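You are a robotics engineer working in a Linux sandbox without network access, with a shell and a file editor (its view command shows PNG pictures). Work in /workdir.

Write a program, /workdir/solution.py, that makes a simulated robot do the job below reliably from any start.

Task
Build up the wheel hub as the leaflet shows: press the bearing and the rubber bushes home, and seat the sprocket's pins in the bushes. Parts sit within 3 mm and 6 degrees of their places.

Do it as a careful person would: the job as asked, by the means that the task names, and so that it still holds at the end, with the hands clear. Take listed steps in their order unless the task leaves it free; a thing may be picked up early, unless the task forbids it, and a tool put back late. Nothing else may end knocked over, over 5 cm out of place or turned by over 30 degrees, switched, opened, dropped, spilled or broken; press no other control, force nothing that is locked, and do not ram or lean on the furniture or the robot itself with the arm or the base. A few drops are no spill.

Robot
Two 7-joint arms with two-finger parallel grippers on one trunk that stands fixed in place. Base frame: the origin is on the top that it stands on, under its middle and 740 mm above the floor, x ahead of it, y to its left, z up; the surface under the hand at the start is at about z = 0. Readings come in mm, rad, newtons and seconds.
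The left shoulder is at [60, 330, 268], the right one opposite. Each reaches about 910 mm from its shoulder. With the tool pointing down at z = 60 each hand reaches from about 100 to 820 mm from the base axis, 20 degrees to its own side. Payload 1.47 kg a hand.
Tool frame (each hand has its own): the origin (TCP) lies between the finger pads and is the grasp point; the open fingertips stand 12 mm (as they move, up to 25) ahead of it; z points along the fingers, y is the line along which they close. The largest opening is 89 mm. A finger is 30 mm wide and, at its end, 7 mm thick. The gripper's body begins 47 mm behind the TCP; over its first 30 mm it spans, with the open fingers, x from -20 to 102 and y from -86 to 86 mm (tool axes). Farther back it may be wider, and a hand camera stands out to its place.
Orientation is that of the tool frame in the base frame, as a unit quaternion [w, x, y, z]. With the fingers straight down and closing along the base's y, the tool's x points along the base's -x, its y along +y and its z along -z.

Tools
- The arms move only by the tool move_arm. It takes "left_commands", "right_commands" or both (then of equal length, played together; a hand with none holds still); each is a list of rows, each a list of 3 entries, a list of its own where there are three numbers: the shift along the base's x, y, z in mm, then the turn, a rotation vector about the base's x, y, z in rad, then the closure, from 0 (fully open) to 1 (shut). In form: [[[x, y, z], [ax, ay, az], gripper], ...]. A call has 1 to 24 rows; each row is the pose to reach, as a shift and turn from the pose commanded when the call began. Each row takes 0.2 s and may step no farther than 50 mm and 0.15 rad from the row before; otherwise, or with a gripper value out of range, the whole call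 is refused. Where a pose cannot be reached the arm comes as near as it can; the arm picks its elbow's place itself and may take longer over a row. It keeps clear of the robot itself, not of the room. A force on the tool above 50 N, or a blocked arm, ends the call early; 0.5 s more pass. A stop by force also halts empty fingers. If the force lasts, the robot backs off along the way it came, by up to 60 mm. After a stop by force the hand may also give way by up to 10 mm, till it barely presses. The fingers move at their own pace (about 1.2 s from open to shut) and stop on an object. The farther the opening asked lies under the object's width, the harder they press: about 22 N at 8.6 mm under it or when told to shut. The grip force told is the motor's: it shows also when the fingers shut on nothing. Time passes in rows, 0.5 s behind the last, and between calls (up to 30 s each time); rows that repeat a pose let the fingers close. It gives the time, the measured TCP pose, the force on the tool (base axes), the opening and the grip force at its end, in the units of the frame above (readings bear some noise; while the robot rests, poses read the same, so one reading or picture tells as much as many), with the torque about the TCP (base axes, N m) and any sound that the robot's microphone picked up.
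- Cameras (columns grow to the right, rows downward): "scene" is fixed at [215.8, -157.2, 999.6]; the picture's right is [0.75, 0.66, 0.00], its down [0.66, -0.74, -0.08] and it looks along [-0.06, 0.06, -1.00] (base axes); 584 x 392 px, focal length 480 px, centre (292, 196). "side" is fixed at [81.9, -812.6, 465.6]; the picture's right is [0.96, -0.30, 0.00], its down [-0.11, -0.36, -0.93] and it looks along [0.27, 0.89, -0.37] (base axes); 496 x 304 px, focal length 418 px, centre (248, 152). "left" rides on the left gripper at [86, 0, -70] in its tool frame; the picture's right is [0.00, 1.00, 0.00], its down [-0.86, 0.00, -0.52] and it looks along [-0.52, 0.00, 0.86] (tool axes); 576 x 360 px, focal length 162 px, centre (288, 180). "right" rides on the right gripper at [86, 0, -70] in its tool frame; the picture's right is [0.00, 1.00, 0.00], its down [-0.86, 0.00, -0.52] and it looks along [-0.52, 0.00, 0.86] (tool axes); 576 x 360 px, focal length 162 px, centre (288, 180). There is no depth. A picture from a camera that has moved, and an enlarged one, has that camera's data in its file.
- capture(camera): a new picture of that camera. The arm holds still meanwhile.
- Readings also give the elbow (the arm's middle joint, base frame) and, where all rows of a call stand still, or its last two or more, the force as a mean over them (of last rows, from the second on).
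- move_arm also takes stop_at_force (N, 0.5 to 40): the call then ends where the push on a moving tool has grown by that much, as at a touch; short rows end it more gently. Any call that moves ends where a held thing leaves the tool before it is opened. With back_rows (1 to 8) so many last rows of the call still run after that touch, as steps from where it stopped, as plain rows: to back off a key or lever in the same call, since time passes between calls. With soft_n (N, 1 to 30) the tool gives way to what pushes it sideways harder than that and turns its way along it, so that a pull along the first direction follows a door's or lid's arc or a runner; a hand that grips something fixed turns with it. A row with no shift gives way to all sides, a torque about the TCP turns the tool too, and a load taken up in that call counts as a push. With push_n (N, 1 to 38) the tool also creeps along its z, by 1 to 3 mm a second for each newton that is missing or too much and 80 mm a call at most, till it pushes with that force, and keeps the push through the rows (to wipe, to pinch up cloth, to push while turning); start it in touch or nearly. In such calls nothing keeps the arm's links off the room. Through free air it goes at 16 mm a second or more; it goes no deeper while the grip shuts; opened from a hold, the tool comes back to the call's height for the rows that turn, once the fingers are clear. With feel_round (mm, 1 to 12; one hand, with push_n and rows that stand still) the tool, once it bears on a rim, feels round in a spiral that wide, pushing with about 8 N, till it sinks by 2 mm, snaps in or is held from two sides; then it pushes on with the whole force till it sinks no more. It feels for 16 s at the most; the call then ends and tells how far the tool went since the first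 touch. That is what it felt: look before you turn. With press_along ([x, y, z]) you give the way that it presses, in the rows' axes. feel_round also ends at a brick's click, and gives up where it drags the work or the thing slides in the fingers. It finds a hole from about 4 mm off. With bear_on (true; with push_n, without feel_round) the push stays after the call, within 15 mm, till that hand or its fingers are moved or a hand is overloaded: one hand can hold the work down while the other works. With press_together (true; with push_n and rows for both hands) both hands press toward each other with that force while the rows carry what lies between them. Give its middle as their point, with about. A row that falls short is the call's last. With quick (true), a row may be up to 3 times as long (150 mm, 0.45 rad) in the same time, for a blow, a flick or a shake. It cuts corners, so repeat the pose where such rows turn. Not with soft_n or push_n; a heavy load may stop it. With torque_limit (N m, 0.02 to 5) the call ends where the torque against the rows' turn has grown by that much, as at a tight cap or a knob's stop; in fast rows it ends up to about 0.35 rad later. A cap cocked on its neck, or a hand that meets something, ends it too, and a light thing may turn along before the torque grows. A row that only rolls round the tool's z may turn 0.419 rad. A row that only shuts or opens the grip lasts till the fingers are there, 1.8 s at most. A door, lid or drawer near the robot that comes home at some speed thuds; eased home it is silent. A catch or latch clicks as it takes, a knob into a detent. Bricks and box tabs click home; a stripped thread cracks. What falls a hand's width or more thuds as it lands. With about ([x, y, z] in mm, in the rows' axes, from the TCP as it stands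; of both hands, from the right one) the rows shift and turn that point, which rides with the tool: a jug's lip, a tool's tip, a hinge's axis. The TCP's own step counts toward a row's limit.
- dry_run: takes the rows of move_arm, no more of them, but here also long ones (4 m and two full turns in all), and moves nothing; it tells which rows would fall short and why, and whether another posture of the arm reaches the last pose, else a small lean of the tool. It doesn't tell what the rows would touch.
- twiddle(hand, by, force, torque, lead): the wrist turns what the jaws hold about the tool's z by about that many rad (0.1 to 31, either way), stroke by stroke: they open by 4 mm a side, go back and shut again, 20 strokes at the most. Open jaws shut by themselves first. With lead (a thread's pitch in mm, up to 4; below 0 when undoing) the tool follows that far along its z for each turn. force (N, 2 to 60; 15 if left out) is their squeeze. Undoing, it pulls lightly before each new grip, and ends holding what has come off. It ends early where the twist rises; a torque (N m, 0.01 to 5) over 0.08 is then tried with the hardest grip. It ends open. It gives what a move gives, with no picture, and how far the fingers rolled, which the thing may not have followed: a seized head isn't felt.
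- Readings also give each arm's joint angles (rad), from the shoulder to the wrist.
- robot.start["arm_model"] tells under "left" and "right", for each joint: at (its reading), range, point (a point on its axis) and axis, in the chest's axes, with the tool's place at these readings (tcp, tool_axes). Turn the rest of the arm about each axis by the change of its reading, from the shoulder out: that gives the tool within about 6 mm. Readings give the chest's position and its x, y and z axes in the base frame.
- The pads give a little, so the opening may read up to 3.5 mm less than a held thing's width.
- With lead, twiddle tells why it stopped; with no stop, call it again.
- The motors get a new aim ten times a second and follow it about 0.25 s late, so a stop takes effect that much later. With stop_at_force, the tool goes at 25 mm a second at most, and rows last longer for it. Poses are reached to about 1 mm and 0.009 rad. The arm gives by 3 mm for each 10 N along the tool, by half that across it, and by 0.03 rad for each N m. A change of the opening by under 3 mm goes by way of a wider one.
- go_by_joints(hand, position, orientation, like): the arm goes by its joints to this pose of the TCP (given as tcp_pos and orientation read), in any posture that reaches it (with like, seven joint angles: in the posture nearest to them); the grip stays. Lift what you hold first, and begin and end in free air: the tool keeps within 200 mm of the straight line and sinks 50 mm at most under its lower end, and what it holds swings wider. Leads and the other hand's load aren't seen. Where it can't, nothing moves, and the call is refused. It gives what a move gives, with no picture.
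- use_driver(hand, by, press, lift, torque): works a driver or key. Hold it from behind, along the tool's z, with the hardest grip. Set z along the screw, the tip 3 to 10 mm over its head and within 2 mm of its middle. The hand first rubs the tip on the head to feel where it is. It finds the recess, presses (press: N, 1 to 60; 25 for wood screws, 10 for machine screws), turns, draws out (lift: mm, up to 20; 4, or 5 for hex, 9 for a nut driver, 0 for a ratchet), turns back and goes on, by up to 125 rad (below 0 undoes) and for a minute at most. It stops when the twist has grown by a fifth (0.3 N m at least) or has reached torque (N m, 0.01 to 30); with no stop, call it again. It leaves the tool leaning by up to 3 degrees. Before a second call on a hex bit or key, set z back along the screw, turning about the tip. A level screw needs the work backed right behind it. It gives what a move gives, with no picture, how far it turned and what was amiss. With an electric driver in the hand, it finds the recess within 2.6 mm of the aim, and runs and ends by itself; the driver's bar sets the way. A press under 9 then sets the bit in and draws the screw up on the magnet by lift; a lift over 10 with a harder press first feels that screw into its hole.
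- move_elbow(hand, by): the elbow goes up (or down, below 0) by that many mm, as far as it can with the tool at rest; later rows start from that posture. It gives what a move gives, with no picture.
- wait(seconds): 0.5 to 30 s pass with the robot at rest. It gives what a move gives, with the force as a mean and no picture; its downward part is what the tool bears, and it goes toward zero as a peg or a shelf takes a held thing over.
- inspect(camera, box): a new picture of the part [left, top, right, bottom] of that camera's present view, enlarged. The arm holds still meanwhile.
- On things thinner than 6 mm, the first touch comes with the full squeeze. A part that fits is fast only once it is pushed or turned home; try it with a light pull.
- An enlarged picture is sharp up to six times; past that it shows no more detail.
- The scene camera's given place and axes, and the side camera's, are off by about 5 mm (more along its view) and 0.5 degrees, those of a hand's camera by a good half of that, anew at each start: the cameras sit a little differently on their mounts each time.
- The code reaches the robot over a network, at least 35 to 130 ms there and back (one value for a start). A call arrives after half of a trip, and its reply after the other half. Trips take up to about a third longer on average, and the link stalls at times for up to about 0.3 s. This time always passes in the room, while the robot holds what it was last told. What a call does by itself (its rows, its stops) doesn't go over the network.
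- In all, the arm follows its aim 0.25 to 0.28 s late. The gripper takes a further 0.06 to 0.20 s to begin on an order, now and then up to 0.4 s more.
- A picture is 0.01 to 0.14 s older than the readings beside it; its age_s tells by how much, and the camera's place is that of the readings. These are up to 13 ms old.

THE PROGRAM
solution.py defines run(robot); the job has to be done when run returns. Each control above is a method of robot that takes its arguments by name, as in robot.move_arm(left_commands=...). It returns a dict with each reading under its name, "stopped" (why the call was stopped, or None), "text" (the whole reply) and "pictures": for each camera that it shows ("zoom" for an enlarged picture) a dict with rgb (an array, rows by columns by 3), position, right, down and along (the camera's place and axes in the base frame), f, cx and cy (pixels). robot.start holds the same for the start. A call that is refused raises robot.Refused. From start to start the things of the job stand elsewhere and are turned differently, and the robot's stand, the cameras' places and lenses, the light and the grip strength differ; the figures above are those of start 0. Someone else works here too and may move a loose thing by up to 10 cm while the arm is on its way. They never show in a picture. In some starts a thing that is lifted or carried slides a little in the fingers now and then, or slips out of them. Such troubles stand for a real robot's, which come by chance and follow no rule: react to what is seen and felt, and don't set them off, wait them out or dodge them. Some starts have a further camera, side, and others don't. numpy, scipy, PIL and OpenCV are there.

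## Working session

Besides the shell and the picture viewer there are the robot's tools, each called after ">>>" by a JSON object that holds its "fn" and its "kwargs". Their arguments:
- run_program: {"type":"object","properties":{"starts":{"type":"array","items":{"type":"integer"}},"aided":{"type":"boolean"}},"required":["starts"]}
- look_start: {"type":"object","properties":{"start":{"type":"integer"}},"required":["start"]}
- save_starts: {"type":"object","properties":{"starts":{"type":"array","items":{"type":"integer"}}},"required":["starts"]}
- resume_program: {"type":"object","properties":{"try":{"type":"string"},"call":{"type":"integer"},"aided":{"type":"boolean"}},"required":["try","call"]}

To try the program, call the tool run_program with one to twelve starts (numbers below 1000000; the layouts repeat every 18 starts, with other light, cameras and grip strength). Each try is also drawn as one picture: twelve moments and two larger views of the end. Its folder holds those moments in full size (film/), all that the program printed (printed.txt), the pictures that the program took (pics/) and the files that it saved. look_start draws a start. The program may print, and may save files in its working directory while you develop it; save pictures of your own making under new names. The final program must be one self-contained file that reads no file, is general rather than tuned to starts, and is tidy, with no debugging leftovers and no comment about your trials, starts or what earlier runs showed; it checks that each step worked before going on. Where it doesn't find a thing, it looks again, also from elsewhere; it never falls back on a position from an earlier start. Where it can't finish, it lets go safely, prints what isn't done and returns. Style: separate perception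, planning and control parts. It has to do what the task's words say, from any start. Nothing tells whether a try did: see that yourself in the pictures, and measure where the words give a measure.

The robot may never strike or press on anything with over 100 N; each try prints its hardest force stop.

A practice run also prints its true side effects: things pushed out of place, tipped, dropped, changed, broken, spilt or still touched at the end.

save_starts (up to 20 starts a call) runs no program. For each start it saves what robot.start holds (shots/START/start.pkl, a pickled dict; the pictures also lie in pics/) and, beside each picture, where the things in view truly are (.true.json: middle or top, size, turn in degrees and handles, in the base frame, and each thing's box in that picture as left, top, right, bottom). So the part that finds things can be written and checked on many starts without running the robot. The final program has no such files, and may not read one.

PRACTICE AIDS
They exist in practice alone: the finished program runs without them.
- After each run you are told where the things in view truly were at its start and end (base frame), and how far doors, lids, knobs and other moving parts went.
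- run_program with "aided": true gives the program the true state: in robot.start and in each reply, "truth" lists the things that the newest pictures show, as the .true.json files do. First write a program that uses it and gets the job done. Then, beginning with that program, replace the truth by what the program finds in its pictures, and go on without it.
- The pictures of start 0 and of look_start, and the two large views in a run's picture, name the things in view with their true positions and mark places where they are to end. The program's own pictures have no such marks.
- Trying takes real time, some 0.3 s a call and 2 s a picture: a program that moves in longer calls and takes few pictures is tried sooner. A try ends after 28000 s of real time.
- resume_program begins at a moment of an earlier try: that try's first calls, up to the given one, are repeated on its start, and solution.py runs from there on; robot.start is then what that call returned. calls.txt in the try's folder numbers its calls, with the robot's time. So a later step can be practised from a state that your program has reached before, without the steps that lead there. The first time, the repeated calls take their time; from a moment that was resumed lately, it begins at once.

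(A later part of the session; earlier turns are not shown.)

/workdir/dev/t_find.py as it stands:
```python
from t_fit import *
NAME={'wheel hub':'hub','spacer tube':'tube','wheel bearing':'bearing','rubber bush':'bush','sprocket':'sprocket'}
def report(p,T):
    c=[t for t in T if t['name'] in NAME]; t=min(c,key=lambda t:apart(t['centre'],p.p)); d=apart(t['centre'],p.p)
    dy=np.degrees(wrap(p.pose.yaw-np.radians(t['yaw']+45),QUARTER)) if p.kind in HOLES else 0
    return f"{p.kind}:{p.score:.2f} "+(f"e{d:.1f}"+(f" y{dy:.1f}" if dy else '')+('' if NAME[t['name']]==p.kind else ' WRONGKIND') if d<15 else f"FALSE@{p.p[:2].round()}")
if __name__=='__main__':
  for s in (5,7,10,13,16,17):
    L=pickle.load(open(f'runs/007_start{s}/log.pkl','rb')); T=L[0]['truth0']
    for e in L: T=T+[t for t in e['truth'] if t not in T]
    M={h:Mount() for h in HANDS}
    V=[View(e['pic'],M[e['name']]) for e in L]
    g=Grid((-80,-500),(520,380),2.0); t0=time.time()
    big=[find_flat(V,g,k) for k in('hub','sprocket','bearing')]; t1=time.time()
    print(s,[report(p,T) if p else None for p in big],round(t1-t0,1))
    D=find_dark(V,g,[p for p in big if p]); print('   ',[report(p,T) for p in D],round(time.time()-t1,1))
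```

```bash
cd /workdir && cat src/e_plan.py src/f_arms.py
```

```text
# ======================================================================================
# Planning
# ======================================================================================

SIDE = {"left": 1.0, "right": -1.0}
FULL_GAP = 89.0
SAFE_HEIGHT = 340.0     # of the TCP, over everything that stands on the bench
MOST_ROLL = 2.3         # of the last joint; beyond it the elbow swings out
GRIP_DEPTH = {"tube": 12.0, "bearing": 6.0, "bush": 11.0, "sprocket": 15.0}     # fingertips under the top
STANDOFF = 50.0         # from which a part is looked at before it is taken


@dataclass(frozen=True)
class Aim:
    """A pose of the tool in which the fingers close along a level line."""
    p: np.ndarray
    yaw: float
    tilt: float = 0.0

    @classmethod
    def of(cls, pose):
        yaw = heading(pose.R[:, 1]) + QUARTER
        return cls(pose.p, yaw, float(np.arctan2(-pose.R[:, 2] @ ray(yaw), -pose.R[2, 2])))

    @property
    def pose(self):
        return Pose(self.p, tool_axes(self.yaw, self.tilt))

    def back(self, by):
        return replace(self, p=self.p - by * self.pose.R[:, 2])

    def at(self, z):
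        return replace(self, p=at_height(self.p, z))

    def arm_heading(self, hand):
        return heading(self.back(150).p - SHOULDER[hand])

    def roll(self, hand):
        """How far the hand is turned from the plane of its arm."""
        return wrap(self.yaw - self.arm_heading(hand))

    def within_roll(self, hand):
        """The same pose, with the yaw counted the way that the last joint can turn."""
        return replace(self, yaw=self.arm_heading(hand) + self.roll(hand))


@dataclass(frozen=True)
class Load:
    """A part in the hand, with its pose in the tool's frame."""
    kind: str
    pose: Pose

    def at(self, tool):
        return Part(self.kind, tool @ self.pose)


def grip_width(kind):
    return 2 * (BOSS_RADIUS if kind == "sprocket" else SIZE[kind][0])


def footprint(part):
    radius, _, height = SIZE[part.kind]
    return HUB_FLANGE if part.kind == "hub" else np.hypot(radius, height / 2) if part.lying else radius


@lru_cache(maxsize=None)
def hand_surface(gap):
    solids = hand_solids(ORIGIN, gap)
    return np.concatenate([solid.surface(6 if k < 6 else 12) for k, solid in enumerate(solids)])


class Scene:
    """What is known of the bench: the hub with what sits in it, the loose parts, and
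    everything else as a cloud of points."""

    def __init__(self):
        self.hub = None
        self.seated = []        # poses in the hub's frame
        self.loose = []
        self.cloud = np.zeros((0, 3))
        self.tree = None

    def assembly(self):
        return [self.hub, *carried(self.seated, self.hub.pose)]

    def parts(self):
        return self.loose + (self.assembly() if self.hub else [])

    def map_obstacles(self, points):
        """Keep the raised points that are neither the robot's nor a part's."""
        for solid in POST:
            points = points[solid.distance(points) > 15]
        for shoulder in SHOULDER.values():
            points = points[np.hypot(*(points - shoulder)[:, :2].T) > np.interp(points[:, 2], [120, 220], [85, 170])]
        cells, counts = np.unique(np.round(points / 5).astype(int), axis=0, return_counts=True)
        self.cloud = 5.0 * cells[counts > 1]
        self.explain(self.parts())

    def explain(self, parts):
        """Take the points of these parts out of the cloud, and stand the rest on the table."""
        for part in parts:
            level = np.c_[self.cloud[:, :2], np.zeros(len(self.cloud))] - at_height(part.p, 0)
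            self.cloud = self.cloud[np.linalg.norm(level, axis=1) > footprint(part) + 12]
        if len(self.cloud):
            self.cloud = self.cloud[cKDTree(self.cloud).query_ball_point(self.cloud, 13, return_length=True) >= 8]
        columns = [self.cloud - drop * UP for drop in range(0, 280, 10)]
        points = np.unique(np.concatenate([column[column[:, 2] > 0] for column in columns]), axis=0)
        self.tree = cKDTree(points) if len(points) else None

    def room(self, tool, gap, load=None, touching=()):
        """How much nearer the hand and its load could safely come to anything, up to 30 mm.
        Parts that they are meant to touch don't count."""
        points = tool.apply(hand_surface(int(round(gap))))
        room = points[np.abs(tool.local(points)[:, 2]) > 30, 2].min() - 8
        if load:
            points = np.concatenate([points] + [solid.surface(8) for solid in part_solids(load.at(tool))])
        if self.tree:
            room = min(room, self.tree.query(points, distance_upper_bound=45)[0].min() - 12)
        solids = [(solid, 6) for solid in POST + ARM_BASES]
        solids += [(solid, 3) for part in self.parts() if all(apart(part.p, other.p) > 1 for other in touching)
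                   for solid in part_solids(part)]
        for solid, margin in solids:
            if solid.distance(tool.p) < 220:
                room = min(room, solid.distance(points).min() - margin)
        return float(min(room, 30.0))


def cramped(room):
    """Cost of having only this much room."""
    return max(0.0, 20 - room) / 8 + (10 - 2 * room if room < 0 else 0.0)


def awkward(hand, aim):
    """Cost of a posture: a wrist near its stop, a folded or stretched arm, a reach across."""
    reach = apart(aim.back(150).p, SHOULDER[hand])
    return (8 * max(0.0, abs(aim.roll(hand)) - MOST_ROLL + 0.3) + 0.1 * abs(aim.roll(hand))
            + max(0.0, 220 - reach) / 25 + max(0.0, reach - 560) / 40 + max(0.0, -SIDE[hand] * aim.p[1]) / 250)


def grip_aim(part, yaw, tilt):
    """The tool round a part that stands or lies, with the fingers clear of what it rests on."""
    radius, _, height = SIZE[part.kind]
    axes = tool_axes(yaw, tilt)
    half = radius if part.lying else height / 2
    depth = radius + 7 if part.lying else GRIP_DEPTH[part.kind]
    corner = part.p[2] + half - depth - 6 * abs(np.sin(tilt))
    lowest_side = np.sign(tilt) * 15
    pad = np.array([np.sign(tilt) * 6, 0, fingertip(grip_width(part.kind))])
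    aim = Aim(part.p - axes @ pad, yaw, tilt)
    lowest = aim.pose.apply([lowest_side, 0, pad[2]])[2]
    return replace(aim, p=aim.p + (max(corner, part.p[2] - half + 2.5) - lowest) * UP)


def grasps(scene, part):
    """Ways to take a standing part, as (cost, hand, aim, opening), the cheapest first."""
    options = []
    for tilt in np.radians([0, 15, -15, 28, -28, -42] if part.kind != "sprocket" else [0]):
        for yaw in np.radians(np.arange(0, 360, 15)):
            aim = grip_aim(part, yaw, tilt)
            for spare in (22, 10):
                gap = grip_width(part.kind) + spare
                room = min(scene.room(aim.back(by).pose, gap, touching=[part]) for by in (0, STANDOFF))
                cost = cramped(room) + (4 + 2 * abs(tilt) if tilt else 0) + (22 - spare) / 15
                options += [(cost + awkward(hand, aim), hand, aim, gap) for hand in HANDS]
                if room > 8:
                    break
        if min(option[0] for option in options) < 4:
            break
    return sorted(options, key=lambda option: option[0])


def best_yaw(scene, hand, p, gap, yaws, near, touching=(), lift=40.0):
    """Of some yaws, that in which the hand has room to come down to p."""
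    def cost(aim):
        room = min(scene.room(aim.back(by).pose, gap, touching=touching) for by in (0, lift))
        return cramped(room) + awkward(hand, aim) + 0.3 * abs(aim.within_roll(hand).yaw - near)

    return min((Aim(p, yaw) for yaw in yaws), key=cost).within_roll(hand)


def calibration_aims(scene, hand):
    """Three poses over the hub, turned well apart, from which the camera sees it whole."""
    p = at_height(scene.hub.p, 140)
    rolls = np.linspace(-2.1, 2.1, 15)
    aims = [Aim(p, Aim(p, 0.0).arm_heading(hand) + roll) for roll in rolls]
    costs = [cramped(scene.room(aim.pose, FULL_GAP)) + awkward(hand, aim) for aim in aims]
    triples = [(a, b, c) for a in range(15) for b in range(a + 2, 15) for c in range(b + 2, 15)]
    best = min(triples, key=lambda t: sum(costs[k] for k in t) + 3 * np.linalg.norm(ray(rolls[list(t)]).mean(0)))
    return [aims[k] for k in best]


def trace(hand, corners, step=40.0, swing=0.13):
    """Poses from corner to corner, a row apart, that keep away from the arm's own foot."""
    poses = []
    for a, b in zip(corners, corners[1:]):
        nearest = min(230.0, apart(a.p, SHOULDER[hand]), apart(b.p, SHOULDER[hand]))
        length = max(np.linalg.norm(b.p - a.p) / step, np.hypot(b.yaw - a.yaw, b.tilt - a.tilt) / swing)
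        shares = np.linspace(0, 1, 101)
        out = a.p + shares[:, None] * (b.p - a.p) - SHOULDER[hand]
        out[:, :2] *= np.maximum(1, nearest / np.hypot(*out[:, :2].T))[:, None]
        rows = np.r_[0, np.maximum(np.linalg.norm(np.diff(out, axis=0), axis=1) / step, length / 100).cumsum()]
        for share in np.interp(np.linspace(0, rows[-1], int(np.ceil(rows[-1] - 0.01)) + 1), rows, shares)[1:]:
            p = SHOULDER[hand] + [np.interp(share, shares, column) for column in out.T]
            poses.append(Aim(p, a.yaw + share * (b.yaw - a.yaw), a.tilt + share * (b.tilt - a.tilt)).pose)
    return poses or [corners[-1].pose]


def route(scene, hand, start, goal, gap, load=None):
    """Corners of a way to the goal that keeps clear of everything, and its least room."""
    goal = goal.within_roll(hand)
    low, high = sorted((start.p[2], goal.p[2]))
    heights = [z for z in (high, high + 30, high + 70, high + 130) if z < SAFE_HEIGHT] + [max(high, SAFE_HEIGHT)]
    middle = np.array([190.0, (start.p[1] + goal.p[1]) / 2 * 0.7, 0.0])
    wanted = min(15.0, *(scene.room(aim.pose, gap, load) for aim in (start, goal))) - 1
    best, best_room = None, -np.inf
    for z in heights:
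        a, b = start.at(z), goal.at(z)
        ways = [[a, b], [a, replace(a, p=b.p), b], [a, replace(b, p=a.p), b],
                [a, replace(a, p=at_height(middle, z)), replace(b, p=at_height(middle, z)), b]]
        for way in ways:
            corners, room = [start, *way, goal], np.inf
            for pose in trace(hand, corners, 22.0, 0.18):
                room = min(room, scene.room(pose, gap, load))
                if room <= best_room:
                    break
            if room > best_room:
                best, best_room = corners, room
            if best_room >= wanted:
                return best, best_room
    return best, best_room


def survey_stations(shift):
    """Poses of both hands for the pictures of the whole bench, in groups of three for stereo."""
    groups = []
    for x, forward in ((385, -50), (75, 50)):
        group = []
        for dx, dy in ((0, 0), (forward, 0), (forward, 50)):
            aims = {}
            for hand, y in (("left", 100), ("right", -130 if x < 200 else -170)):
                yaw = -SIDE[hand] * np.radians(150)
                camera = np.array([x + dx, y + SIDE[hand] * dy, SAFE_HEIGHT]) + np.array(shift) * [1, SIDE[hand], 1]
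                aims[hand] = Aim(camera - 86 * ray(yaw), yaw)
            group.append(aims)
        groups.append(group)
    return groups


def parking(hand):
    return Aim(np.array([300.0, SIDE[hand] * 500, SAFE_HEIGHT + 20]), -SIDE[hand] * 0.6)


def slot(hub, kind, pocket=0):
    """The part where it belongs, in the hub's frame."""
    place = PITCH * ray(pocket * QUARTER) if kind == "bush" else np.zeros(3)
    return standing(kind, place, floor=HOME[kind] - hub.p[2])


def line_up(tool, load, home):
    """The pose of the tool, turned as little as can be, in which its load is at home."""
    axes = load.at(tool).pose.R
    axis = axes[:, 2] * np.sign(axes[2, 2])
    normal = np.cross(axis, UP)
    correction = turn(unit(normal) * np.arcsin(np.linalg.norm(normal)))
    if load.kind == "sprocket":
        correction = turn(wrap(home.pose.yaw - heading((correction @ axes)[:, 0]), QUARTER) * UP) @ correction
    return Pose(home.p - correction @ tool.R @ load.pose.p, correction @ tool.R)


def free_spot(scene, hand, near, kind):
    """A place on the table with room all round it, where the hand can work."""
    def cost(p):
        aim = Aim(at_height(p, 35), 0.0)
        aim = replace(aim, yaw=aim.arm_heading(hand))
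        gaps = [solid.distance(at_height(p, 5)) for solid in POST[:1] + ARM_BASES]
        gaps += [solid.distance(at_height(p, 5)) for part in scene.parts() for solid in part_solids(part)]
        if scene.tree:
            gaps.append(scene.tree.query(at_height(p, 20))[0] - 15)
        return max(0.0, 80 + SIZE[kind][0] - min(gaps)) / 10 + awkward(hand, aim) + apart(p, near) / 200

    places = Grid((130, -330), (340, 230), 15.0).points().reshape(-1, 3)
    return min(places, key=cost)


# ======================================================================================
# Control: the arms and their cameras
# ======================================================================================

class Setback(Exception):
    """A step didn't work out; it can be tried again."""


class Dropped(Setback):
    """The part has left the fingers."""


class Arms:
    """The robot's calls, in terms of poses."""

    def __init__(self, robot):
        self.robot = robot
        self.reading = robot.start
        self.opening = {hand: self.gap(hand) for hand in HANDS}
        self.load = dict.fromkeys(HANDS)
        self.mount = {hand: Mount() for hand in HANDS}
        self.lens = {}
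        self.sounds = []

    def pose(self, hand):
        w, x, y, z = self.reading[hand + "_orientation"]
        return Pose(np.array(self.reading[hand + "_tcp_pos"], float), Rotation.from_quat([x, y, z, w]).as_matrix())

    def aim(self, hand):
        """The present pose, with the yaw counted as the last joint has turned."""
        aim = Aim.of(self.pose(hand))
        turned = aim.arm_heading(hand) + SIDE[hand] * self.reading[hand + "_joint angles"][6]
        return replace(aim, yaw=turned + wrap(aim.yaw - turned))

    def gap(self, hand):
        return float(self.reading[hand + "_finger_gap"])

    def push(self, hand):
        return float(self.reading[hand + "_contact_force"][2])

    def rows(self, hand, poses, base):
        closure = float(np.clip(1 - self.opening[hand] / FULL_GAP, 0, 1))
        return [[(pose.p - base.p).tolist(), rotvec(pose.R @ base.R.T).tolist(), closure] for pose in poses]

    def send(self, commands, **options):
        """One call; gives why it was stopped, if it was."""
        self.reading = self.robot.move_arm(**{hand + "_commands": rows for hand, rows in commands.items()}, **options)
        if self.reading.get("heard"):
            self.sounds.append(str(self.reading["heard"]))
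        for hand in HANDS:
            load = self.load[hand]
            if load and (self.gap(hand) < 0.5 * grip_width(load.kind) or "left the" in str(self.reading["stopped"])):
                self.load[hand] = None
                raise Dropped(f"the {load.kind} slipped out of the {hand} hand")
        return self.reading["stopped"]

    def follow(self, paths, rest=2, **options):
        """Run through poses that are a row apart, with one hand or both."""
        count = max(len(path) for path in paths.values()) + rest
        paths = {hand: path + [path[-1]] * (count - len(path)) for hand, path in paths.items()}
        bases = {hand: self.pose(hand) for hand in paths}
        for first in range(0, count, 22):
            pieces = {hand: path[first:first + 22] for hand, path in paths.items()}
            stopped = self.send({hand: self.rows(hand, pieces[hand], bases[hand]) for hand in paths}, **options)
            if stopped:
                return stopped
            bases = {hand: piece[-1] for hand, piece in pieces.items()}
        return None

    def line(self, hand, goal, step=30.0, rest=2, **options):
        """Straight to a pose nearby."""
        start = self.pose(hand)
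        shift, swing = goal.p - start.p, rotvec(goal.R @ start.R.T)
        count = int(max(np.linalg.norm(shift) / step, np.linalg.norm(swing) / 0.12)) + 1
        poses = [Pose(start.p + share * shift, turn(share * swing) @ start.R) for share in np.linspace(0, 1, count + 1)[1:]]
        return self.follow({hand: poses}, rest, **options)

    def settle(self, hand, goal, within=0.35):
        """To a pose nearby, corrected till the hand is really there."""
        for attempt in range(4):
            stopped = self.line(hand, goal, 12.0, rest=1 if attempt else 2)
            now = self.pose(hand)
            if stopped or (apart(now.p, goal.p) < within and abs(now.p[2] - goal.p[2]) < 1.0):
                break
        if stopped or np.linalg.norm(now.p - goal.p) > 4:
            raise Setback(f"the {hand} hand didn't get to its place")

    def feel_to(self, hand, goal, force, step=4.0):
        """Slowly to a pose, till something is touched; tells whether it was."""
        return bool(self.line(hand, goal, step, rest=1, stop_at_force=force))

    def bear_down(self, hand, force, rows=5, **options):
        self.send({hand: self.rows(hand, [ORIGIN] * rows, ORIGIN)}, push_n=force, **options)

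    def fingers(self, hand, opening):
        self.opening[hand] = opening
        self.send({hand: self.rows(hand, [ORIGIN] * 2, ORIGIN)})

    def lift_elbow(self, hand):
        """The arm lets its elbow drift sideways as it works; this puts it back on top."""
        self.reading = self.robot.move_elbow(hand=hand, by=150)

    def reaches(self, hand, corners):
        """Whether the arm could go by these corners."""
        poses = trace(hand, corners, 120.0, 0.6)[-24:]
        try:
            reply = self.robot.dry_run(**{hand + "_commands": self.rows(hand, poses, self.pose(hand))})
        except self.robot.Refused:
            return False
        return not any("fall short" in key and value for key, value in reply.items())

    def whole_view(self, hand):
        """The hand camera's picture at the start, with the camera's pose in the tool's frame."""
        if hand not in self.lens:
            view = View(self.robot.capture(camera=hand)["pictures"][hand], self.mount[hand])
            self.lens[hand] = view, self.pose(hand).inverse() @ view.given
        return self.lens[hand]

    def picture(self, hand, box):
        """An enlarged picture of a box, given in shares of the hand camera's view."""
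        whole, in_tool = self.whole_view(hand)
        pixels = np.round(np.array(box) * np.tile(whole.size, 2)).astype(int).tolist()
        view = View(self.robot.inspect(camera=hand, box=pixels)["pictures"]["zoom"], self.mount[hand])
        view.tool = view.given @ in_tool.inverse()
        view.screens += finger_solids(view.tool, self.gap(hand))
        return view

    def look(self, hand, point, radius):
        """An enlarged picture of what lies within radius of a point."""
        whole, in_tool = self.whole_view(hand)
        camera = self.pose(hand) @ in_tool
        v = camera.local(point + radius * np.r_[ray(np.arange(12) * np.pi / 6), [UP / 3, -UP / 3]])
        shares = (whole.centre + whole.f * v[:, :2] / np.maximum(v[:, 2:], 10)) / whole.size
        low, high = np.clip(shares.min(0), 0, 1), np.clip(shares.max(0), 0, 1)
        half = np.clip((high - low).max(), 1 / 6, 1) / 2
        middle = np.clip((low + high) / 2, half, 1 - half)
        return self.picture(hand, np.r_[middle - half, middle + half])
```

```bash
cd /workdir && cat src/g_job.py; cat dev/shim.py; cat build.py
```

```text
# ======================================================================================
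# Control: the job
# ======================================================================================

STEPS = ["tube", "bearing", "bush", "bush", "bush", "bush", "sprocket"]     # the leaflet's order
ATTEMPTS = 7
DOWNWARD = (0.236, 0.0, 0.764, 0.528)       # the piece of a hand camera's view that is under it
BENCH = ((-90, -520), (540, 400))
ALL_YAWS = np.radians(np.arange(0, 360, 15))


class Job:
    def __init__(self, robot):
        self.arms = Arms(robot)
        self.scene = Scene()
        self.surveys = 0
        self.hand = None        # the hand that is at work, while the other is parked

    # ---- getting about

    def rise(self, hand):
        """Out of the work and up to the safe height."""
        aim = self.arms.aim(hand)
        if aim.p[2] < SAFE_HEIGHT - 5:
            clear = aim.back(40) if abs(aim.tilt) > 0.1 else aim
            self.arms.follow({hand: trace(hand, [aim, clear, clear.at(SAFE_HEIGHT)])}, rest=0)

    def fly(self, goals):
        """Both hands, or one, at the safe height."""
        paths = {hand: trace(hand, [self.arms.aim(hand), goal.within_roll(hand)]) for hand, goal in goals.items()}
        if self.arms.follow(paths, rest=3):
            raise Setback("an arm was stopped on its way")

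    def take_over(self, hand):
        if hand != self.hand:
            other = HANDS[1 - HANDS.index(hand)]
            self.rise(other)
            self.fly({other: parking(other)})
            self.arms.lift_elbow(other)
            self.hand = hand

    def travel(self, hand, goal, opening=None):
        load = self.arms.load[hand]
        if opening is not None:
            self.arms.opening[hand] = opening
        gap = grip_width(load.kind) if load else max(self.arms.opening[hand], self.arms.gap(hand))
        corners, _ = route(self.scene, hand, self.arms.aim(hand), goal, gap, load)
        if self.arms.follow({hand: trace(hand, corners, 25.0 if load else 40.0)}, rest=3):
            raise Setback(f"the {hand} arm was stopped on its way")
        if np.linalg.norm(self.arms.pose(hand).p - goal.p) > 15:
            raise Setback(f"the {hand} arm fell short")

    # ---- looking

    def survey(self):
        """Look over the whole bench with both hands; each time from a little elsewhere."""
        arms, scene = self.arms, self.scene
        shift = [(0, 0, 0), (-30, 60, 30), (40, -20, 60), (0, 140, 60)][self.surveys % 4]
        self.surveys += 1
        self.hand = None
        for hand in HANDS:
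            self.rise(hand)
            arms.opening[hand] = FULL_GAP
        stereo = []
        for group in survey_stations(shift):
            shots = []
            for goals in group:
                self.fly(goals)
                if not shots:
                    for hand in HANDS:
                        arms.lift_elbow(hand)
                shots.append([arms.picture(hand, DOWNWARD) for hand in HANDS])
            stereo += [(middle, [first, last]) for first, middle, last in zip(*shots)]
        views = [view for reference, partners in stereo for view in (reference, *partners)]
        clouds = [(reference, raised_points(reference, partners)) for reference, partners in stereo]
        grid = Grid(*BENCH, 2.0)
        scene.loose = []
        if not self.locate_hub(views, grid):
            raise Setback("the hub wasn't found")
        scene.map_obstacles(np.concatenate([view.camera.apply(points) for view, points in clouds]))
        for hand in HANDS:
            if not arms.mount[hand].measured:
                self.calibrate(hand)
        scene.loose = find_parts(views, grid, scene.assembly())
        scene.map_obstacles(np.concatenate([view.camera.apply(points) for view, points in clouds]))

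    def locate_hub(self, views, grid):
        """Search pictures for the hub; what sits in it tells which way it is turned."""
        hub = find_flat(views, grid, "hub")
        if hub:
            turns = [Pose(hub.p, turn(k * QUARTER * UP) @ hub.pose.R) for k in range(4)]
            fits = [fit(views, [Part("hub", pose), *carried(self.scene.seated, pose)]) for pose in turns]
            self.scene.hub = best_of(fits)
        return bool(hub)

    def see_hub(self, hand):
        """Measure the hub from where the hand is, and find it anew if it has been moved."""
        arms, scene = self.arms, self.scene
        load = arms.load[hand]
        view = arms.look(hand, at_height(scene.hub.p, HUB_TOP), 66)
        others = [load.at(view.tool)] if load else []
        play = ON_TABLE if view.mount.measured else (30, 30, 10, 0.02, 0.02, 0.3)
        hub = fit([view], slide_onto([view], scene.assembly(), 12, others=others), play, others=others, reaches=(5, 2.5, 1.2, 0.7))
        if hub.score > 0.6:
            scene.hub = standing("hub", hub.p, hub.pose.yaw)
            return view
        self.search_round(hand, scene.hub.p, self.locate_hub, "hub")
        return None

    def search_round(self, hand, place, locate, name):
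        """Look about a place from higher up, with a function that tells whether it found its thing."""
        views = []
        for height, offset in ((215, 40), (260, -30)):
            yaw = best_yaw(self.scene, hand, at_height(place, height), FULL_GAP, ALL_YAWS, self.arms.aim(hand).yaw).yaw
            self.travel(hand, Aim(at_height(place - offset * ray(yaw), height), yaw))
            views.append(self.arms.picture(hand, (0.17, 0.0, 0.83, 0.66)))
        if not locate(views, Grid(place - 190, place + 190, 2.0)):
            raise Setback(f"the {name} isn't where it was")

    def calibrate(self, hand):
        """Find how the hand's camera sits, from pictures of the hub taken all round it."""
        arms, scene = self.arms, self.scene
        self.take_over(hand)
        for _ in range(3):
            views = []
            aims = calibration_aims(scene, hand)
            for aim in sorted(aims, key=lambda aim: -SIDE[hand] * aim.yaw, reverse=True):
                self.travel(hand, aim, FULL_GAP)
                views.append(self.see_hub(hand))
                if not views[-1]:
                    break
            else:
                mount = arms.mount[hand]
                hub = fit(views, scene.assembly(), mount=mount, reaches=(7, 5, 3, 2, 1.2, 0.7))
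                if min(fit([view], [hub], reaches=()).score for view in views) > 0.6:
                    scene.hub, mount.measured = hub, True
                    return
                mount.offset = np.zeros(6)
        raise Setback(f"the {hand} camera couldn't be calibrated")

    def see_load(self, hand, views=()):
        """Measure how the part sits in the fingers."""
        arms = self.arms
        load = arms.load[hand]
        view = arms.look(hand, load.at(arms.pose(hand)).p, SIZE[load.kind][0] + 14)
        part = fit_in_hand([view, *views], load.at(view.tool), view.tool)
        if part.score < 0.35:
            raise Setback(f"the {load.kind} can't be made out in the hand")
        arms.load[hand] = Load(load.kind, view.tool.inverse() @ part.pose)

    # ---- handling

    def choose(self, kind):
        """The part to take next: of the clearest, the one nearest to the hand at work."""
        needed = STEPS[len(self.scene.seated):].count(kind)
        parts = sorted((part for part in self.scene.loose if part.kind == kind), key=lambda part: -part.score)[:needed]
        return max(parts, key=lambda part: SIDE[self.hand or "left"] * part.p[1], default=None)

    def plan_grasp(self, part):
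        options = grasps(self.scene, part)
        hands = sorted(HANDS, key=lambda hand: min(cost for cost, h, _, _ in options if h == hand) - 0.6 * (hand == self.hand))
        for hand in hands:
            ways = [(aim, gap) for cost, h, aim, gap in options if h == hand and cost < 20][:25]
            if ways:
                self.take_over(hand)
            for aim, gap in ways:
                aim = aim.within_roll(hand)
                start, over = self.arms.aim(hand), aim.back(STANDOFF)
                height = max(start.p[2], over.p[2] + 60)
                if self.arms.reaches(hand, [start, start.at(height), over.at(height), over, aim]):
                    return hand, aim, gap
        raise Setback(f"neither hand can take the {part.kind}")

    def pick(self, part):
        """Take a loose part; gives the hand that holds it."""
        arms, scene = self.arms, self.scene
        hand, aim, gap = self.plan_grasp(part)
        self.travel(hand, aim.back(STANDOFF), gap)
        view = arms.look(hand, part.p, SIZE[part.kind][0] + 22)
        scene.loose.remove(part)
        seen = confirm([view], part)
        if seen:
            scene.loose.append(seen)
        if not seen or seen.kind != part.kind:
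            raise Setback(f"the {part.kind} isn't where it was")
        aim = grip_aim(seen, aim.yaw, aim.tilt)
        arms.settle(hand, aim.back(STANDOFF - 15).pose, 0.6)
        if arms.feel_to(hand, aim.pose, 6):
            arms.line(hand, aim.back(STANDOFF).pose)
            raise Setback(f"the fingers met something on their way to the {part.kind}")
        arms.settle(hand, aim.pose, 0.7)
        arms.fingers(hand, 0.0)
        scene.loose.remove(seen)
        if abs(arms.gap(hand) - grip_width(part.kind) + 0.8) > 3:
            arms.fingers(hand, gap)
            arms.line(hand, aim.back(STANDOFF).pose)
            raise Setback(f"the fingers didn't close on the {part.kind}")
        in_hand = arms.pose(hand).inverse() @ seen.pose
        arms.load[hand] = Load(part.kind, Pose(in_hand.p * [1, 0, 1], in_hand.R))
        arms.line(hand, aim.back(STANDOFF).pose, 15.0, rest=0)
        return hand

    def put_down(self, hand):
        """Stand the held part on a free spot of the table."""
        arms, scene = self.arms, self.scene
        load = arms.load[hand]
        spot = standing(load.kind, free_spot(scene, hand, arms.pose(hand).p, load.kind))
        tilt = Aim.of(arms.pose(hand)).tilt
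        aims = [Aim(spot.p - tool_axes(yaw, tilt) @ load.pose.p, yaw, tilt) for yaw in ALL_YAWS]
        gap = grip_width(load.kind) + 16
        aim = min(aims, key=lambda aim: cramped(scene.room(aim.pose, gap)) + awkward(hand, aim)
                  + 0.3 * abs(aim.within_roll(hand).yaw - arms.aim(hand).yaw))
        self.travel(hand, aim.at(aim.p[2] + 25))
        arms.feel_to(hand, aim.at(aim.p[2] + 3).pose, 3)
        arms.feel_to(hand, aim.at(aim.p[2] - 3).pose, 2, step=0.8)
        part = load.at(arms.pose(hand))
        arms.load[hand] = None
        arms.fingers(hand, gap)
        arms.line(hand, aim.back(STANDOFF).pose, 15.0, rest=0)
        scene.loose.append(standing(load.kind, part.p, part.pose.yaw, score=1.0))

    def hover(self, hand, target):
        """Bring the held part over its place in the hub, and measure both."""
        arms, scene = self.arms, self.scene
        for _ in range(3):
            load = arms.load[hand]
            home = carried([target], scene.hub.pose)[0]
            over = RIM[load.kind] if load.kind == "sprocket" else HUB_TOP
            yaws = ALL_YAWS
            if load.kind == "sprocket":
                lead = load.at(Aim(np.zeros(3), 0.0).pose).pose.yaw
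                yaws = home.pose.yaw - lead + QUARTER * np.arange(4)
            lowest = at_height(home.p, max(home.p[2] + load.pose.p[2], HUB_TOP + fingertip(20)))
            aim = best_yaw(scene, hand, lowest, grip_width(load.kind) + 10, yaws, arms.aim(hand).yaw, scene.assembly())
            aim = aim.at(over + 28 + SIZE[load.kind][2] / 2 + load.pose.p[2])
            aside = 80 * ray(aim.yaw) if load.kind == "sprocket" else 0
            self.travel(hand, replace(aim, p=aim.p - aside))
            if self.see_hub(hand) and apart(carried([target], scene.hub.pose)[0].p, home.p) < 15:
                if load.kind == "sprocket":
                    self.travel(hand, aim)
                self.see_load(hand)
                return
        raise Setback("the hub couldn't be measured")

    def insert(self, hand, target):
        """Lower the held part into its place as far as the fingers allow, and let go."""
        arms = self.arms
        load = arms.load[hand]
        kind, half = load.kind, SIZE[load.kind][2] / 2
        home = carried([target], self.scene.hub.pose)[0]
        lined_up = line_up(arms.pose(hand), load, home)

        def with_foot_at(z):
            return lined_up.shifted((z - HOME[kind]) * UP)

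        def foot():
            return load.at(arms.pose(hand)).p[2] - half

        tips = lined_up.apply([[x, 0, fingertip(grip_width(kind))] for x in (-15, 15)])[:, 2].min()
        deepest = HOME[kind] + max(0.0, HUB_TOP + 1.5 - tips)
        entered = min(RIM[kind] - 1.5, max(deepest + 2.5, RIM[kind] - 7))
        arms.settle(hand, with_foot_at(max(RIM[kind], HUB_TOP) + 6))
        arms.feel_to(hand, with_foot_at(deepest), 4, step=2.0)
        if foot() > entered:
            arms.bear_down(hand, 5, rows=8)
        if foot() > entered:
            arms.bear_down(hand, 6, feel_round=3)
        if foot() > entered:
            arms.line(hand, with_foot_at(max(RIM[kind], HUB_TOP) + 25), 10.0)
            raise Setback(f"the {kind} didn't go in")
        if kind == "sprocket" and foot() > HOME[kind] + 1.5:
            arms.bear_down(hand, 6, rows=10)
        arms.load[hand] = None
        arms.fingers(hand, grip_width(kind) + 12)
        arms.line(hand, arms.pose(hand).shifted(32 * UP), 15.0, rest=0)

    def press_home(self, hand, target):
        """Press on the part with the shut fingertips; it is home when its top is where it belongs."""
        arms = self.arms
        home = carried([target], self.scene.hub.pose)[0]
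        top = home.p[2] + SIZE[home.kind][2] / 2
        aim = Aim(at_height(home.p, top + fingertip(0)), arms.aim(hand).yaw)
        arms.fingers(hand, 0.0)
        arms.settle(hand, aim.back(16).pose, 0.6)
        arms.sounds.clear()
        touched = arms.feel_to(hand, aim.back(-4).pose, 5, step=2.0)
        for force in (14, 26):
            if touched:
                arms.bear_down(hand, force, rows=6)
            proud = arms.pose(hand).p[2] - aim.p[2]
            if abs(proud) < 1.5 and (arms.sounds or home.kind == "sprocket"):
                break
        arms.line(hand, aim.back(45).pose, 15.0)
        if not touched or abs(proud) > 1.5:
            raise Setback(f"the {home.kind} isn't home")

    def next_slot(self, kind):
        pocket = sum(part.kind == "bush" for part in self.scene.seated)
        return slot(self.scene.hub, kind, pocket)

    def mount_part(self, kind):
        arms, scene = self.arms, self.scene
        hand = self.hand if self.hand and arms.load[self.hand] else None
        while not hand:
            if not scene.hub or not self.choose(kind):
                self.survey()
            part = self.choose(kind)
            if not part:
                raise Setback(f"no {kind} was found")
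            hand = self.pick(part)
            if abs(arms.aim(hand).tilt) > 0.1:
                self.put_down(hand)
                hand = None
        target = self.next_slot(kind)
        self.hover(hand, target)
        self.insert(hand, target)
        if kind != "tube":
            self.press_home(hand, target)
        scene.seated.append(target)

    def finish(self):
        for hand in HANDS:
            if self.arms.load[hand]:
                self.put_down(hand)
            self.rise(hand)

    def work(self):
        """Do the steps in their order; gives those that aren't done."""
        for done, kind in enumerate(STEPS):
            for _ in range(ATTEMPTS):
                try:
                    self.mount_part(kind)
                    break
                except Setback as setback:
                    print(f"{kind}: {setback}")
            else:
                return STEPS[done:]
        return []


def run(robot):
    job = Job(robot)
    undone = job.work()
    job.finish()
    print("Not done: " + ", ".join(undone) if undone else "The hub is built up.")
# ---- development trace
import time as _time, pickle as _pickle, traceback as _tb
np.set_printoptions(precision=1, suppress=True, linewidth=200)
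_T = {'log': [], 'truth': [], 'depth': 0, 'views': [], 'n': 0}
_NAME = {'wheel hub': 'hub', 'spacer tube': 'tube', 'wheel bearing': 'bearing', 'rubber bush': 'bush', 'sprocket': 'sprocket'}
def _log(*a):
    _T['log'].append('  ' * _T['depth'] + ' '.join(str(x) for x in a))
def _s(x):
    if isinstance(x, Part):
        t = [t for t in _T['truth'] if _NAME.get(t['name']) == x.kind]
        e = ''
        if t:
            t = min(t, key=lambda t: np.linalg.norm(t['centre'] - x.p))
            e = f" true{t['centre']} tilt{t['tilt']}" + (f" yaw{(t['yaw'] + 45) % 90:.0f}" if x.kind in HOLES else '')
        return f"<{x.kind} {x.p} lean{np.degrees(x.pose.lean):.1f} yaw{np.degrees(x.pose.yaw) % 90:.1f} s{x.score:.2f}{e}>"
    if isinstance(x, Aim): return f"Aim({x.p} {np.degrees(x.yaw):.0f} {np.degrees(x.tilt):.0f})"
    if isinstance(x, Pose): return f"Pose({x.p})"
    if isinstance(x, (list, tuple)): return '[' + ', '.join(_s(v) for v in x) + ']'
    if isinstance(x, View): return 'View'
    if isinstance(x, float): return f'{x:.1f}'
    return str(x)[:60]
class _Robot:
    def __init__(s, r): s._r = r; s.start = r.start; s.Refused = r.Refused
    def __getattr__(s, name):
        f = getattr(s._r, name)
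        def call(**kw):
            _T['n'] += 1
            r = f(**kw)
            if r.get('truth') and r.get('pictures'): _T['truth'] = r['truth']
            if name == 'move_arm':
                o = {k: v for k, v in kw.items() if 'commands' not in k}
                hs = [h for h in HANDS if h + '_commands' in kw]
                _log(f"#{_T['n']} t{r['t']}", len(kw[hs[0] + '_commands']), o or '', *[f"{h[0]} {np.array(r[h + '_tcp_pos'])} F{np.array(r[h + '_contact_force'])} gap{r[h + '_finger_gap']} j7 {r[h + '_joint angles'][6]:.1f} el{r[h + '_elbow'][2]:.0f}" for h in hs],
                     str(r['stopped'] or '')[:150], {k: v for k, v in r.items() if not k.startswith(('left', 'right', 'chest')) and k not in ('t', 'text', 'stopped', 'truth', 'pictures')} or '')
            elif name == 'dry_run': _log(f"#{_T['n']} dry", r['text'][:200].replace('\n', ' '))
            elif name == 'move_elbow': _log(f"#{_T['n']} t{r['t']}", name, kw, r[kw['hand'] + '_joint angles'], r[kw['hand'] + '_elbow'], r[kw['hand'] + '_tcp_pos'], r['stopped'])
            else: _log(f"#{_T['n']}", name, *kw.values())
            return r
        return call
def _trace(owner, name, after=None):
    f = owner[name] if isinstance(owner, dict) else getattr(owner, name)
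    def g(*a, **k):
        _log(name, *[_s(x) for x in a[0 if isinstance(owner, dict) else 1:] if not isinstance(x, (Scene, Grid))])
        _T['depth'] += 1; t0 = _time.process_time()
        try:
            r = f(*a, **k)
            if r is not None or after: _log('->', _s(r), after(*a) if after else '', f'cpu{_time.process_time() - t0:.1f}')
            return r
        except Exception as e:
            _log('!!', repr(e)); raise
        finally: _T['depth'] -= 1
    if isinstance(owner, dict): owner[name] = g
    else: setattr(owner, name, g)
_after = {'see_hub': lambda j, *a: _s(j.scene.hub), 'survey': lambda j: _s(j.scene.parts()),
          'calibrate': lambda j, h: f'{j.arms.mount[h].offset[:3]} {np.degrees(j.arms.mount[h].offset[3:])} ' + _s(j.scene.hub),
          'see_load': lambda j, h, *a: f'inhand {j.arms.load[h].pose.p}' if j.arms.load[h] else ''}
for _n, _f in list(vars(Job).items()):
    if callable(_f) and not _n.startswith('_') and _n not in ('choose', 'next_slot', 'rise', 'fly', 'work'): _trace(Job, _n, _after.get(_n))
for _n in ('confirm', 'fit_in_hand'): _trace(globals(), _n)
_route = route
def route(*a):
    c, room = _route(*a); _log('route', len(c), f'z{c[2].p[2]:.0f} room {room:.0f}'); return c, room
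_picture = Arms.picture
def _pic(self, hand, box):
    v = _picture(self, hand, box)
    ok, jpg = cv2.imencode('.png', v.rgb.astype('uint8')[..., ::-1])
    l = self.load[hand]
    _T['views'].append(dict(n=_T['n'], hand=hand, png=jpg, given=(v.given.p, v.given.R), f=v.f, centre=v.centre, tool=(v.tool.p, v.tool.R), gap=self.gap(hand),
                            truth=_T['truth'], load=l and (l.kind, l.pose.p, l.pose.R)))
    _T['arms'] = self
    return v
Arms.picture = _pic
_run = run
def run(robot):
    _T['truth'] = robot.start.get('truth', [])
    try:
        _run(_Robot(robot))
    except Exception:
        print(_tb.format_exc()[-900:])
    finally:
        open('trace.txt', 'w').write('\n'.join(_T['log']))
        _pickle.dump(dict(views=_T['views'], mounts={h: m.offset for h, m in _T['arms'].mount.items()}), open('views.pkl', 'wb'))
import sys,glob
s=''.join(open(f).read() for f in sorted(glob.glob('/workdir/src/*.py')))
for x in sys.argv[1:]: s+='\n\n'+open(f'/workdir/dev/{x}.py').read()
compile(s,'solution.py','exec'); open('/workdir/solution.py','w').write(s); print(len(s.splitlines()),'lines')
```

```bash
cd /workdir && cat dev/brief.sh dev/replay.py; cat dev/t_hand.py dev/t_model.py; ls runs dev; sed -n 1,60p runs/009_start0/trace.txt | cut -c1-200
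```

```text
#!/bin/bash
# key lines of a trace
grep -E "^mount_part|!!|heard|stopped in|push_n|-> View <hub|inhand|^ +-> <|^  survey|search_round|put_down|-> \[(left|right)|dry [^e]|left the|slip" runs/$1/trace.txt | sed -E 's/ cpu[0-9.]+//; s/^ +/ /; s/stopped in row [0-9]+ \((left|right) hand\): /S:/; s/the force on the tool changed by as much as was asked.*/touch/; s/ j7 [-0-9.]+ el[0-9]+//' | cut -c1-${2:-170}
from t_find import *
def load(run,calibrated=True):
    D=pickle.load(open(f'/workdir/runs/{run}/views.pkl','rb')); M={h:Mount() for h in HANDS}; V={}
    if calibrated:
        for h in HANDS: M[h].offset=D['mounts'][h]
    for e in D['views']:
        R=e['given'][1]
        v=View(dict(rgb=cv2.imdecode(e['png'],1)[...,::-1],position=e['given'][0],right=R[:,0],down=R[:,1],along=R[:,2],f=e['f'],cx=e['centre'][0]+.5,cy=e['centre'][1]+.5),M[e['hand']])
        v.tool=Pose(*e['tool']); v.screens+=finger_solids(v.tool,e['gap']); v.truth=e['truth']; v.hand=e['hand']; v.gap=e['gap']
        v.load=e['load'] and Load(e['load'][0],Pose(*e['load'][1:])); V[e['n']]=v
    return V,M
def show(run,ns,cols=3,scale=.8):
    V,_=load(run); ims=[]
    for n in ns:
        im=np.clip(255*(V[n].rgb/255)**.75,0,255).astype('uint8').copy(); cv2.putText(im,str(n),(4,16),0,.6,(255,255,0),1); ims.append(im)
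    sheet(ims,cols,scale=scale)
if __name__=='__main__': show(sys.argv[1],eval(sys.argv[2]),*[eval(a) for a in sys.argv[3:]])
from replay import *
import t_fit
G=fit.__globals__
def variants(W):
    out=[]
    for v in W:
        part=v.load.at(v.tool)
        f=fit([v],slide_onto([v],[part],4,v.tool.R.T[[0,2]]),(5,2,5,0,.1,0),v.tool.R)
        q=v.tool.inverse()@f.pose
        out.append(f"{part.kind[:2]}{q.p-v.load.pose.p}".replace('  ',' '))
    print(' '.join(out))
W=[]
for run in ('009_start0','009_start7'):
    V,M=load(run)
    W+=[v for v in V.values() if v.load and v.f>600 and v.load.kind!='sprocket']
np.set_printoptions(precision=1)
variants(W)
orig=G['nearest_edges']
for gamma in (1.0,2.2):
    def ne(view,uv,normals,reach):
        found,w=orig(view,uv,normals,reach)
        steps=np.arange(-4.5,4.51,.5)
        pr=sample((view.rgb/255)**gamma,found[:,None]+steps[:,None]*normals[:,None]).astype(float)
        d=np.linalg.norm(np.diff(pr,axis=1),axis=-1)**2; m=(steps[1:]+steps[:-1])/2
        return found+((d*m).sum(1)/(d.sum(1)+1e-12))[:,None]*normals,w
    G['nearest_edges']=ne; variants(W)
G['nearest_edges']=orig
sheet([draw(v,[v.load.at(v.tool)])[:,108:468] for v in W],4,scale=.95)
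from replay import *
G=fit.__globals__
np.set_printoptions(precision=2)
data={k:[] for k in('bush','tube','bearing')}
for run in ('009_start0','009_start7'):
    V,M=load(run)
    for n,v in V.items():
        if v.load and v.f>800 and v.load.kind!='sprocket':
            data[v.load.kind].append((v,fit([v],slide_onto([v],[v.load.at(v.tool)],3),(5,2,0,0,.02,0),v.tool.R),'held'))
        elif not v.load and v.f>700 and v.gap<60:
            c=[t for t in v.truth if NAME.get(t['name']) in data and apart(t['centre'],v.tool.p)<8]
            if c:
                p=settle([v],standing(NAME[c[0]['name']],c[0]['centre']),4)
                if p: data[p.kind].append((v,p,'table'))
ims=[]
for k,D in data.items():
    for v,p,tag in D:
        P,T=visible_outline(v,[p]); uv,n=across(v,P,T); f,w=nearest_edges(v,uv,n,.8*v.pixels_per_mm(p.p))
        L=p.pose.local(P); out=unit(v.project(P+p.pose.R@np.zeros(3)+(unit(L*[1,1,0])@p.pose.R.T))-uv); 
        d=((f-uv)*n).sum(1)*np.sign((n*out).sum(1))/v.pixels_per_mm(p.p)
        r=np.hypot(L[:,0],L[:,1]); eye=p.pose.local(v.camera.p); c=(L[:,:2]@unit(eye[:2]))/r; R=SIZE[k][0]; h=SIZE[k][2]/2
        seg={'far':(r>R-.1)&(L[:,2]>h-1)&(c<-.6),'farside':(r>R-.1)&(L[:,2]>h-1)&(c>-.6),'side':(r>R-.1)&(abs(L[:,2])<h-1),'near':(r>R-.1)&(L[:,2]<-h+1)&(c>.6),'nearside':(r>R-.1)&(L[:,2]<-h+1)&(c<.6),
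             'boreN':(r<7)&(c>.5),'boreF':(r<7)&(c<-.5),'boreS':(r<7)&(abs(c)<.5)}
        if k=='bearing': seg.update(s1=abs(r-8.8)<.1,s2=abs(r-13.3)<.1)
        print(k,tag,' '.join(f"{a}:{np.median(d[m&(w>.6)]):.2f}" for a,m in seg.items() if (m&(w>.6)).sum()>1),f's{p.score:.2f}')
        if tag=='table': ims.append(draw(v,[p])[40:320,148:428])
sheet(ims,5)
dev:
brief.sh
common.py
e1.py
e2.py
e3.py
e4.py
e5.py
e6.py
geo.py
replay.py
shim.py
t_find.py
t_fit.py
t_hand.py
t_model.py
t_plan.py
xlib.py

runs:
002_start0
003_start0
004_start0
005_start0
006_start0
007_start10
007_start13
007_start16
007_start17
007_start5
007_start7
008_start0
008_start7
009_start0
009_start7
010_start7
mount_part tube
  survey
    #1 t0.8 1  l [378.1 102.5 340.4] F[ 0.  -0.1 -0.5] gap88.9 j7 -2.5 el566  
    #2 t2.9 8  l [458.6 143.2 339.9] F[0.2 0.3 0.3] gap88.9 j7 -2.2 el567 r [ 459.3 -212.8  340.4] F[-0.3 -0.4 -0.6] gap88.7 j7 -2.1 el552  
    #3 t3.8 move_elbow {'hand': 'left', 'by': 150} [0.74, -0.136, -0.279, 1.862, -0.035, 1.412, -2.154] [76.6, 333.0, 564.7] [458.5, 143.2, 339.9] None
    #4 t4.8 move_elbow {'hand': 'right', 'by': 150} [1.187, -0.314, -0.764, 1.941, -0.216, 1.433, -2.145] [74.7, -392.8, 554.2] [459.2, -212.9, 340.3] None
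    #5 capture left
    #6 inspect left [136, 0, 440, 190]
    #7 capture right
    #8 inspect right [136, 0, 440, 190]
    #9 t6.7 5  l [409.8 142.8 339.4] F[-0.4  0.6 -0.1] gap88.9 j7 -2.1 el564 r [ 409.4 -213.9  338.6] F[-0.8  0.5  1.1] gap88.7 j7 -2.0 el546  
    #10 inspect left [136, 0, 440, 190]
    #11 inspect right [136, 0, 440, 190]
    #12 t8.3 5  l [410.  193.7 340.7] F[-0.2 -0.4  0.4] gap88.9 j7 -2.2 el562 r [ 408.9 -261.9  340.2] F[-0.1  0.3  0. ] gap88.7 j7 -2.1 el538  
    #13 inspect left [136, 0, 440, 190]
    #14 inspect right [136, 0, 440, 190]
    #15 t11.1 10  l [151.4 144.6 343. ] F[1.  0.  0.2] gap88.9 j7 -1.7 el480 r [ 150.5 -173.3  340.2] F[ 0.3  1.1 -0.3] gap88.7 j7 -1.5 el465  
    #16 t12.0 move_elbow {'hand': 'left', 'by': 150} [0.833, -0.949, 0.147, 2.421, 0.122, 1.665, -1.689] [-84.7, 479.7, 480.4] [151.5, 144.5, 343.0] None
    #17 t12.9 move_elbow {'hand': 'right', 'by': 150} [1.082, -1.028, -0.017, 2.463, -0.016, 1.707, -1.543] [-44.5, -525.0, 465.3] [150.6, -173.3, 340.2] None
    #18 inspect left [136, 0, 440, 190]
    #19 inspect right [136, 0, 440, 190]
    #20 t14.6 5  l [198.8 140.8 338.4] F[-0.4 -0.7  0.3] gap88.9 j7 -1.8 el502 r [ 200.  -173.   340.3] F[ 0.3  0.5 -0.4] gap88.7 j7 -1.6 el483  
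    #21 inspect left [136, 0, 440, 190]
    #22 inspect right [136, 0, 440, 190]
    #23 t16.3 5  l [199.4 193.1 338.7] F[-0.2  0.3  1.1] gap88.9 j7 -1.8 el472 r [ 200.4 -221.6  340.8] F[-0.5  0.2  1. ] gap88.7 j7 -1.7 el457  
    #24 inspect left [136, 0, 440, 190]
    #25 inspect right [136, 0, 440, 190]
    locate_hub [View, View, View, View, View, View, View, View, View, View, View, View]
      -> True  cpu2.5
    calibrate left
      take_over left
        #26 t27.2 19  r [ 298.5 -502.   360. ] F[ 0.9 -0.8  0.2] gap88.7 j7 -0.8 el506  
        #27 t28.5 move_elbow {'hand': 'right', 'by': 150} [-0.246, -0.646, -0.253, 2.21, -0.148, 1.56, -1.045] [-74.1, -308.7, 532.9] [298.8, -501.6, 359.9] None
      travel left Aim([275.6 -44.4 140. ] -163 0) 89.0
        route 4 z339 room 30
        #28 t32.2 15  l [272.3 -45.1 138.8] F[-1.  -0.4 -0.4] gap88.9 j7 -1.8 el561  
      see_hub left
        #29 inspect left [203, 115, 371, 220]
        -> View <hub [276.4 -43.5  28. ] lean0.0 yaw41.1 s0.00 true[279.0, -41.0, 28.0] tilt0 yaw41> cpu0.1
      travel left Aim([275.6 -44.4 140. ] -60 0) 89.0
        route 4 z140 room 30
        #30 t36.5 18  l [277.5 -44.5 140.4] F[ 0.8 -0.1  0.2] gap88.9 j7 -0.0 el563  
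      see_hub left
        #31 inspect left [200, 110, 374, 219]
        -> View <hub [282.2 -42.7  28. ] lean0.0 yaw41.1 s0.00 true[279.0, -41.0, 28.0] tilt0 yaw41> cpu0.1
      travel left Aim([275.6 -44.4 140. ] 43 0) 89.0
        route 4 z140 room 30
        #32 t40.9 18  l [275.4 -43.9 140.6] F[ 0.2 -0.4 -0.4] gap88.9 j7 1.8 el560  
      see_hub left
        #33 inspect left [202, 103, 379, 214]
        -> View <hub [280.4 -37.1  28. ] lean0.0 yaw41.1 s0.00 true[279.0, -41.0, 28.0] tilt0 yaw41> cpu0.1
      -> None [1.7 3.  1.4] [-0.  0.  0.] <hub [279.  -40.8  28. ] lean0.0 yaw41.1 s0.95 true[279.0, -41.0, 28.0] tilt0 yaw41> cpu0.5
    calibrate right
      take_over right
        #34 t42.7 5  l [274.  -44.9 338.8] F[ 0.7 -1.2  0.5] gap88.9 j7 1.8 el566  
        #35 t46.6 17  l [299.8 502.  360.5] F[ 0.1  1.  -0.7] gap88.9 j7 -0.3 el418  
        #36 t48.5 move_elbow {'hand': 'left', 'by': 150} [-0.298, -0.628, -0.216, 2.201, -0.127, 1.559, -1.068] [-70.7, 301.3, 537.9] [300.7, 502.5, 361.1] None
      travel right Aim([279.  -40.8 140. ] 156 0) 89.0
        route 4 z360 room 30
        #37 t53.5 22  r [277.1 -39.  177.2] F[0.5 0.2 0.4] gap88.7 j7 -1.9 el564  
```

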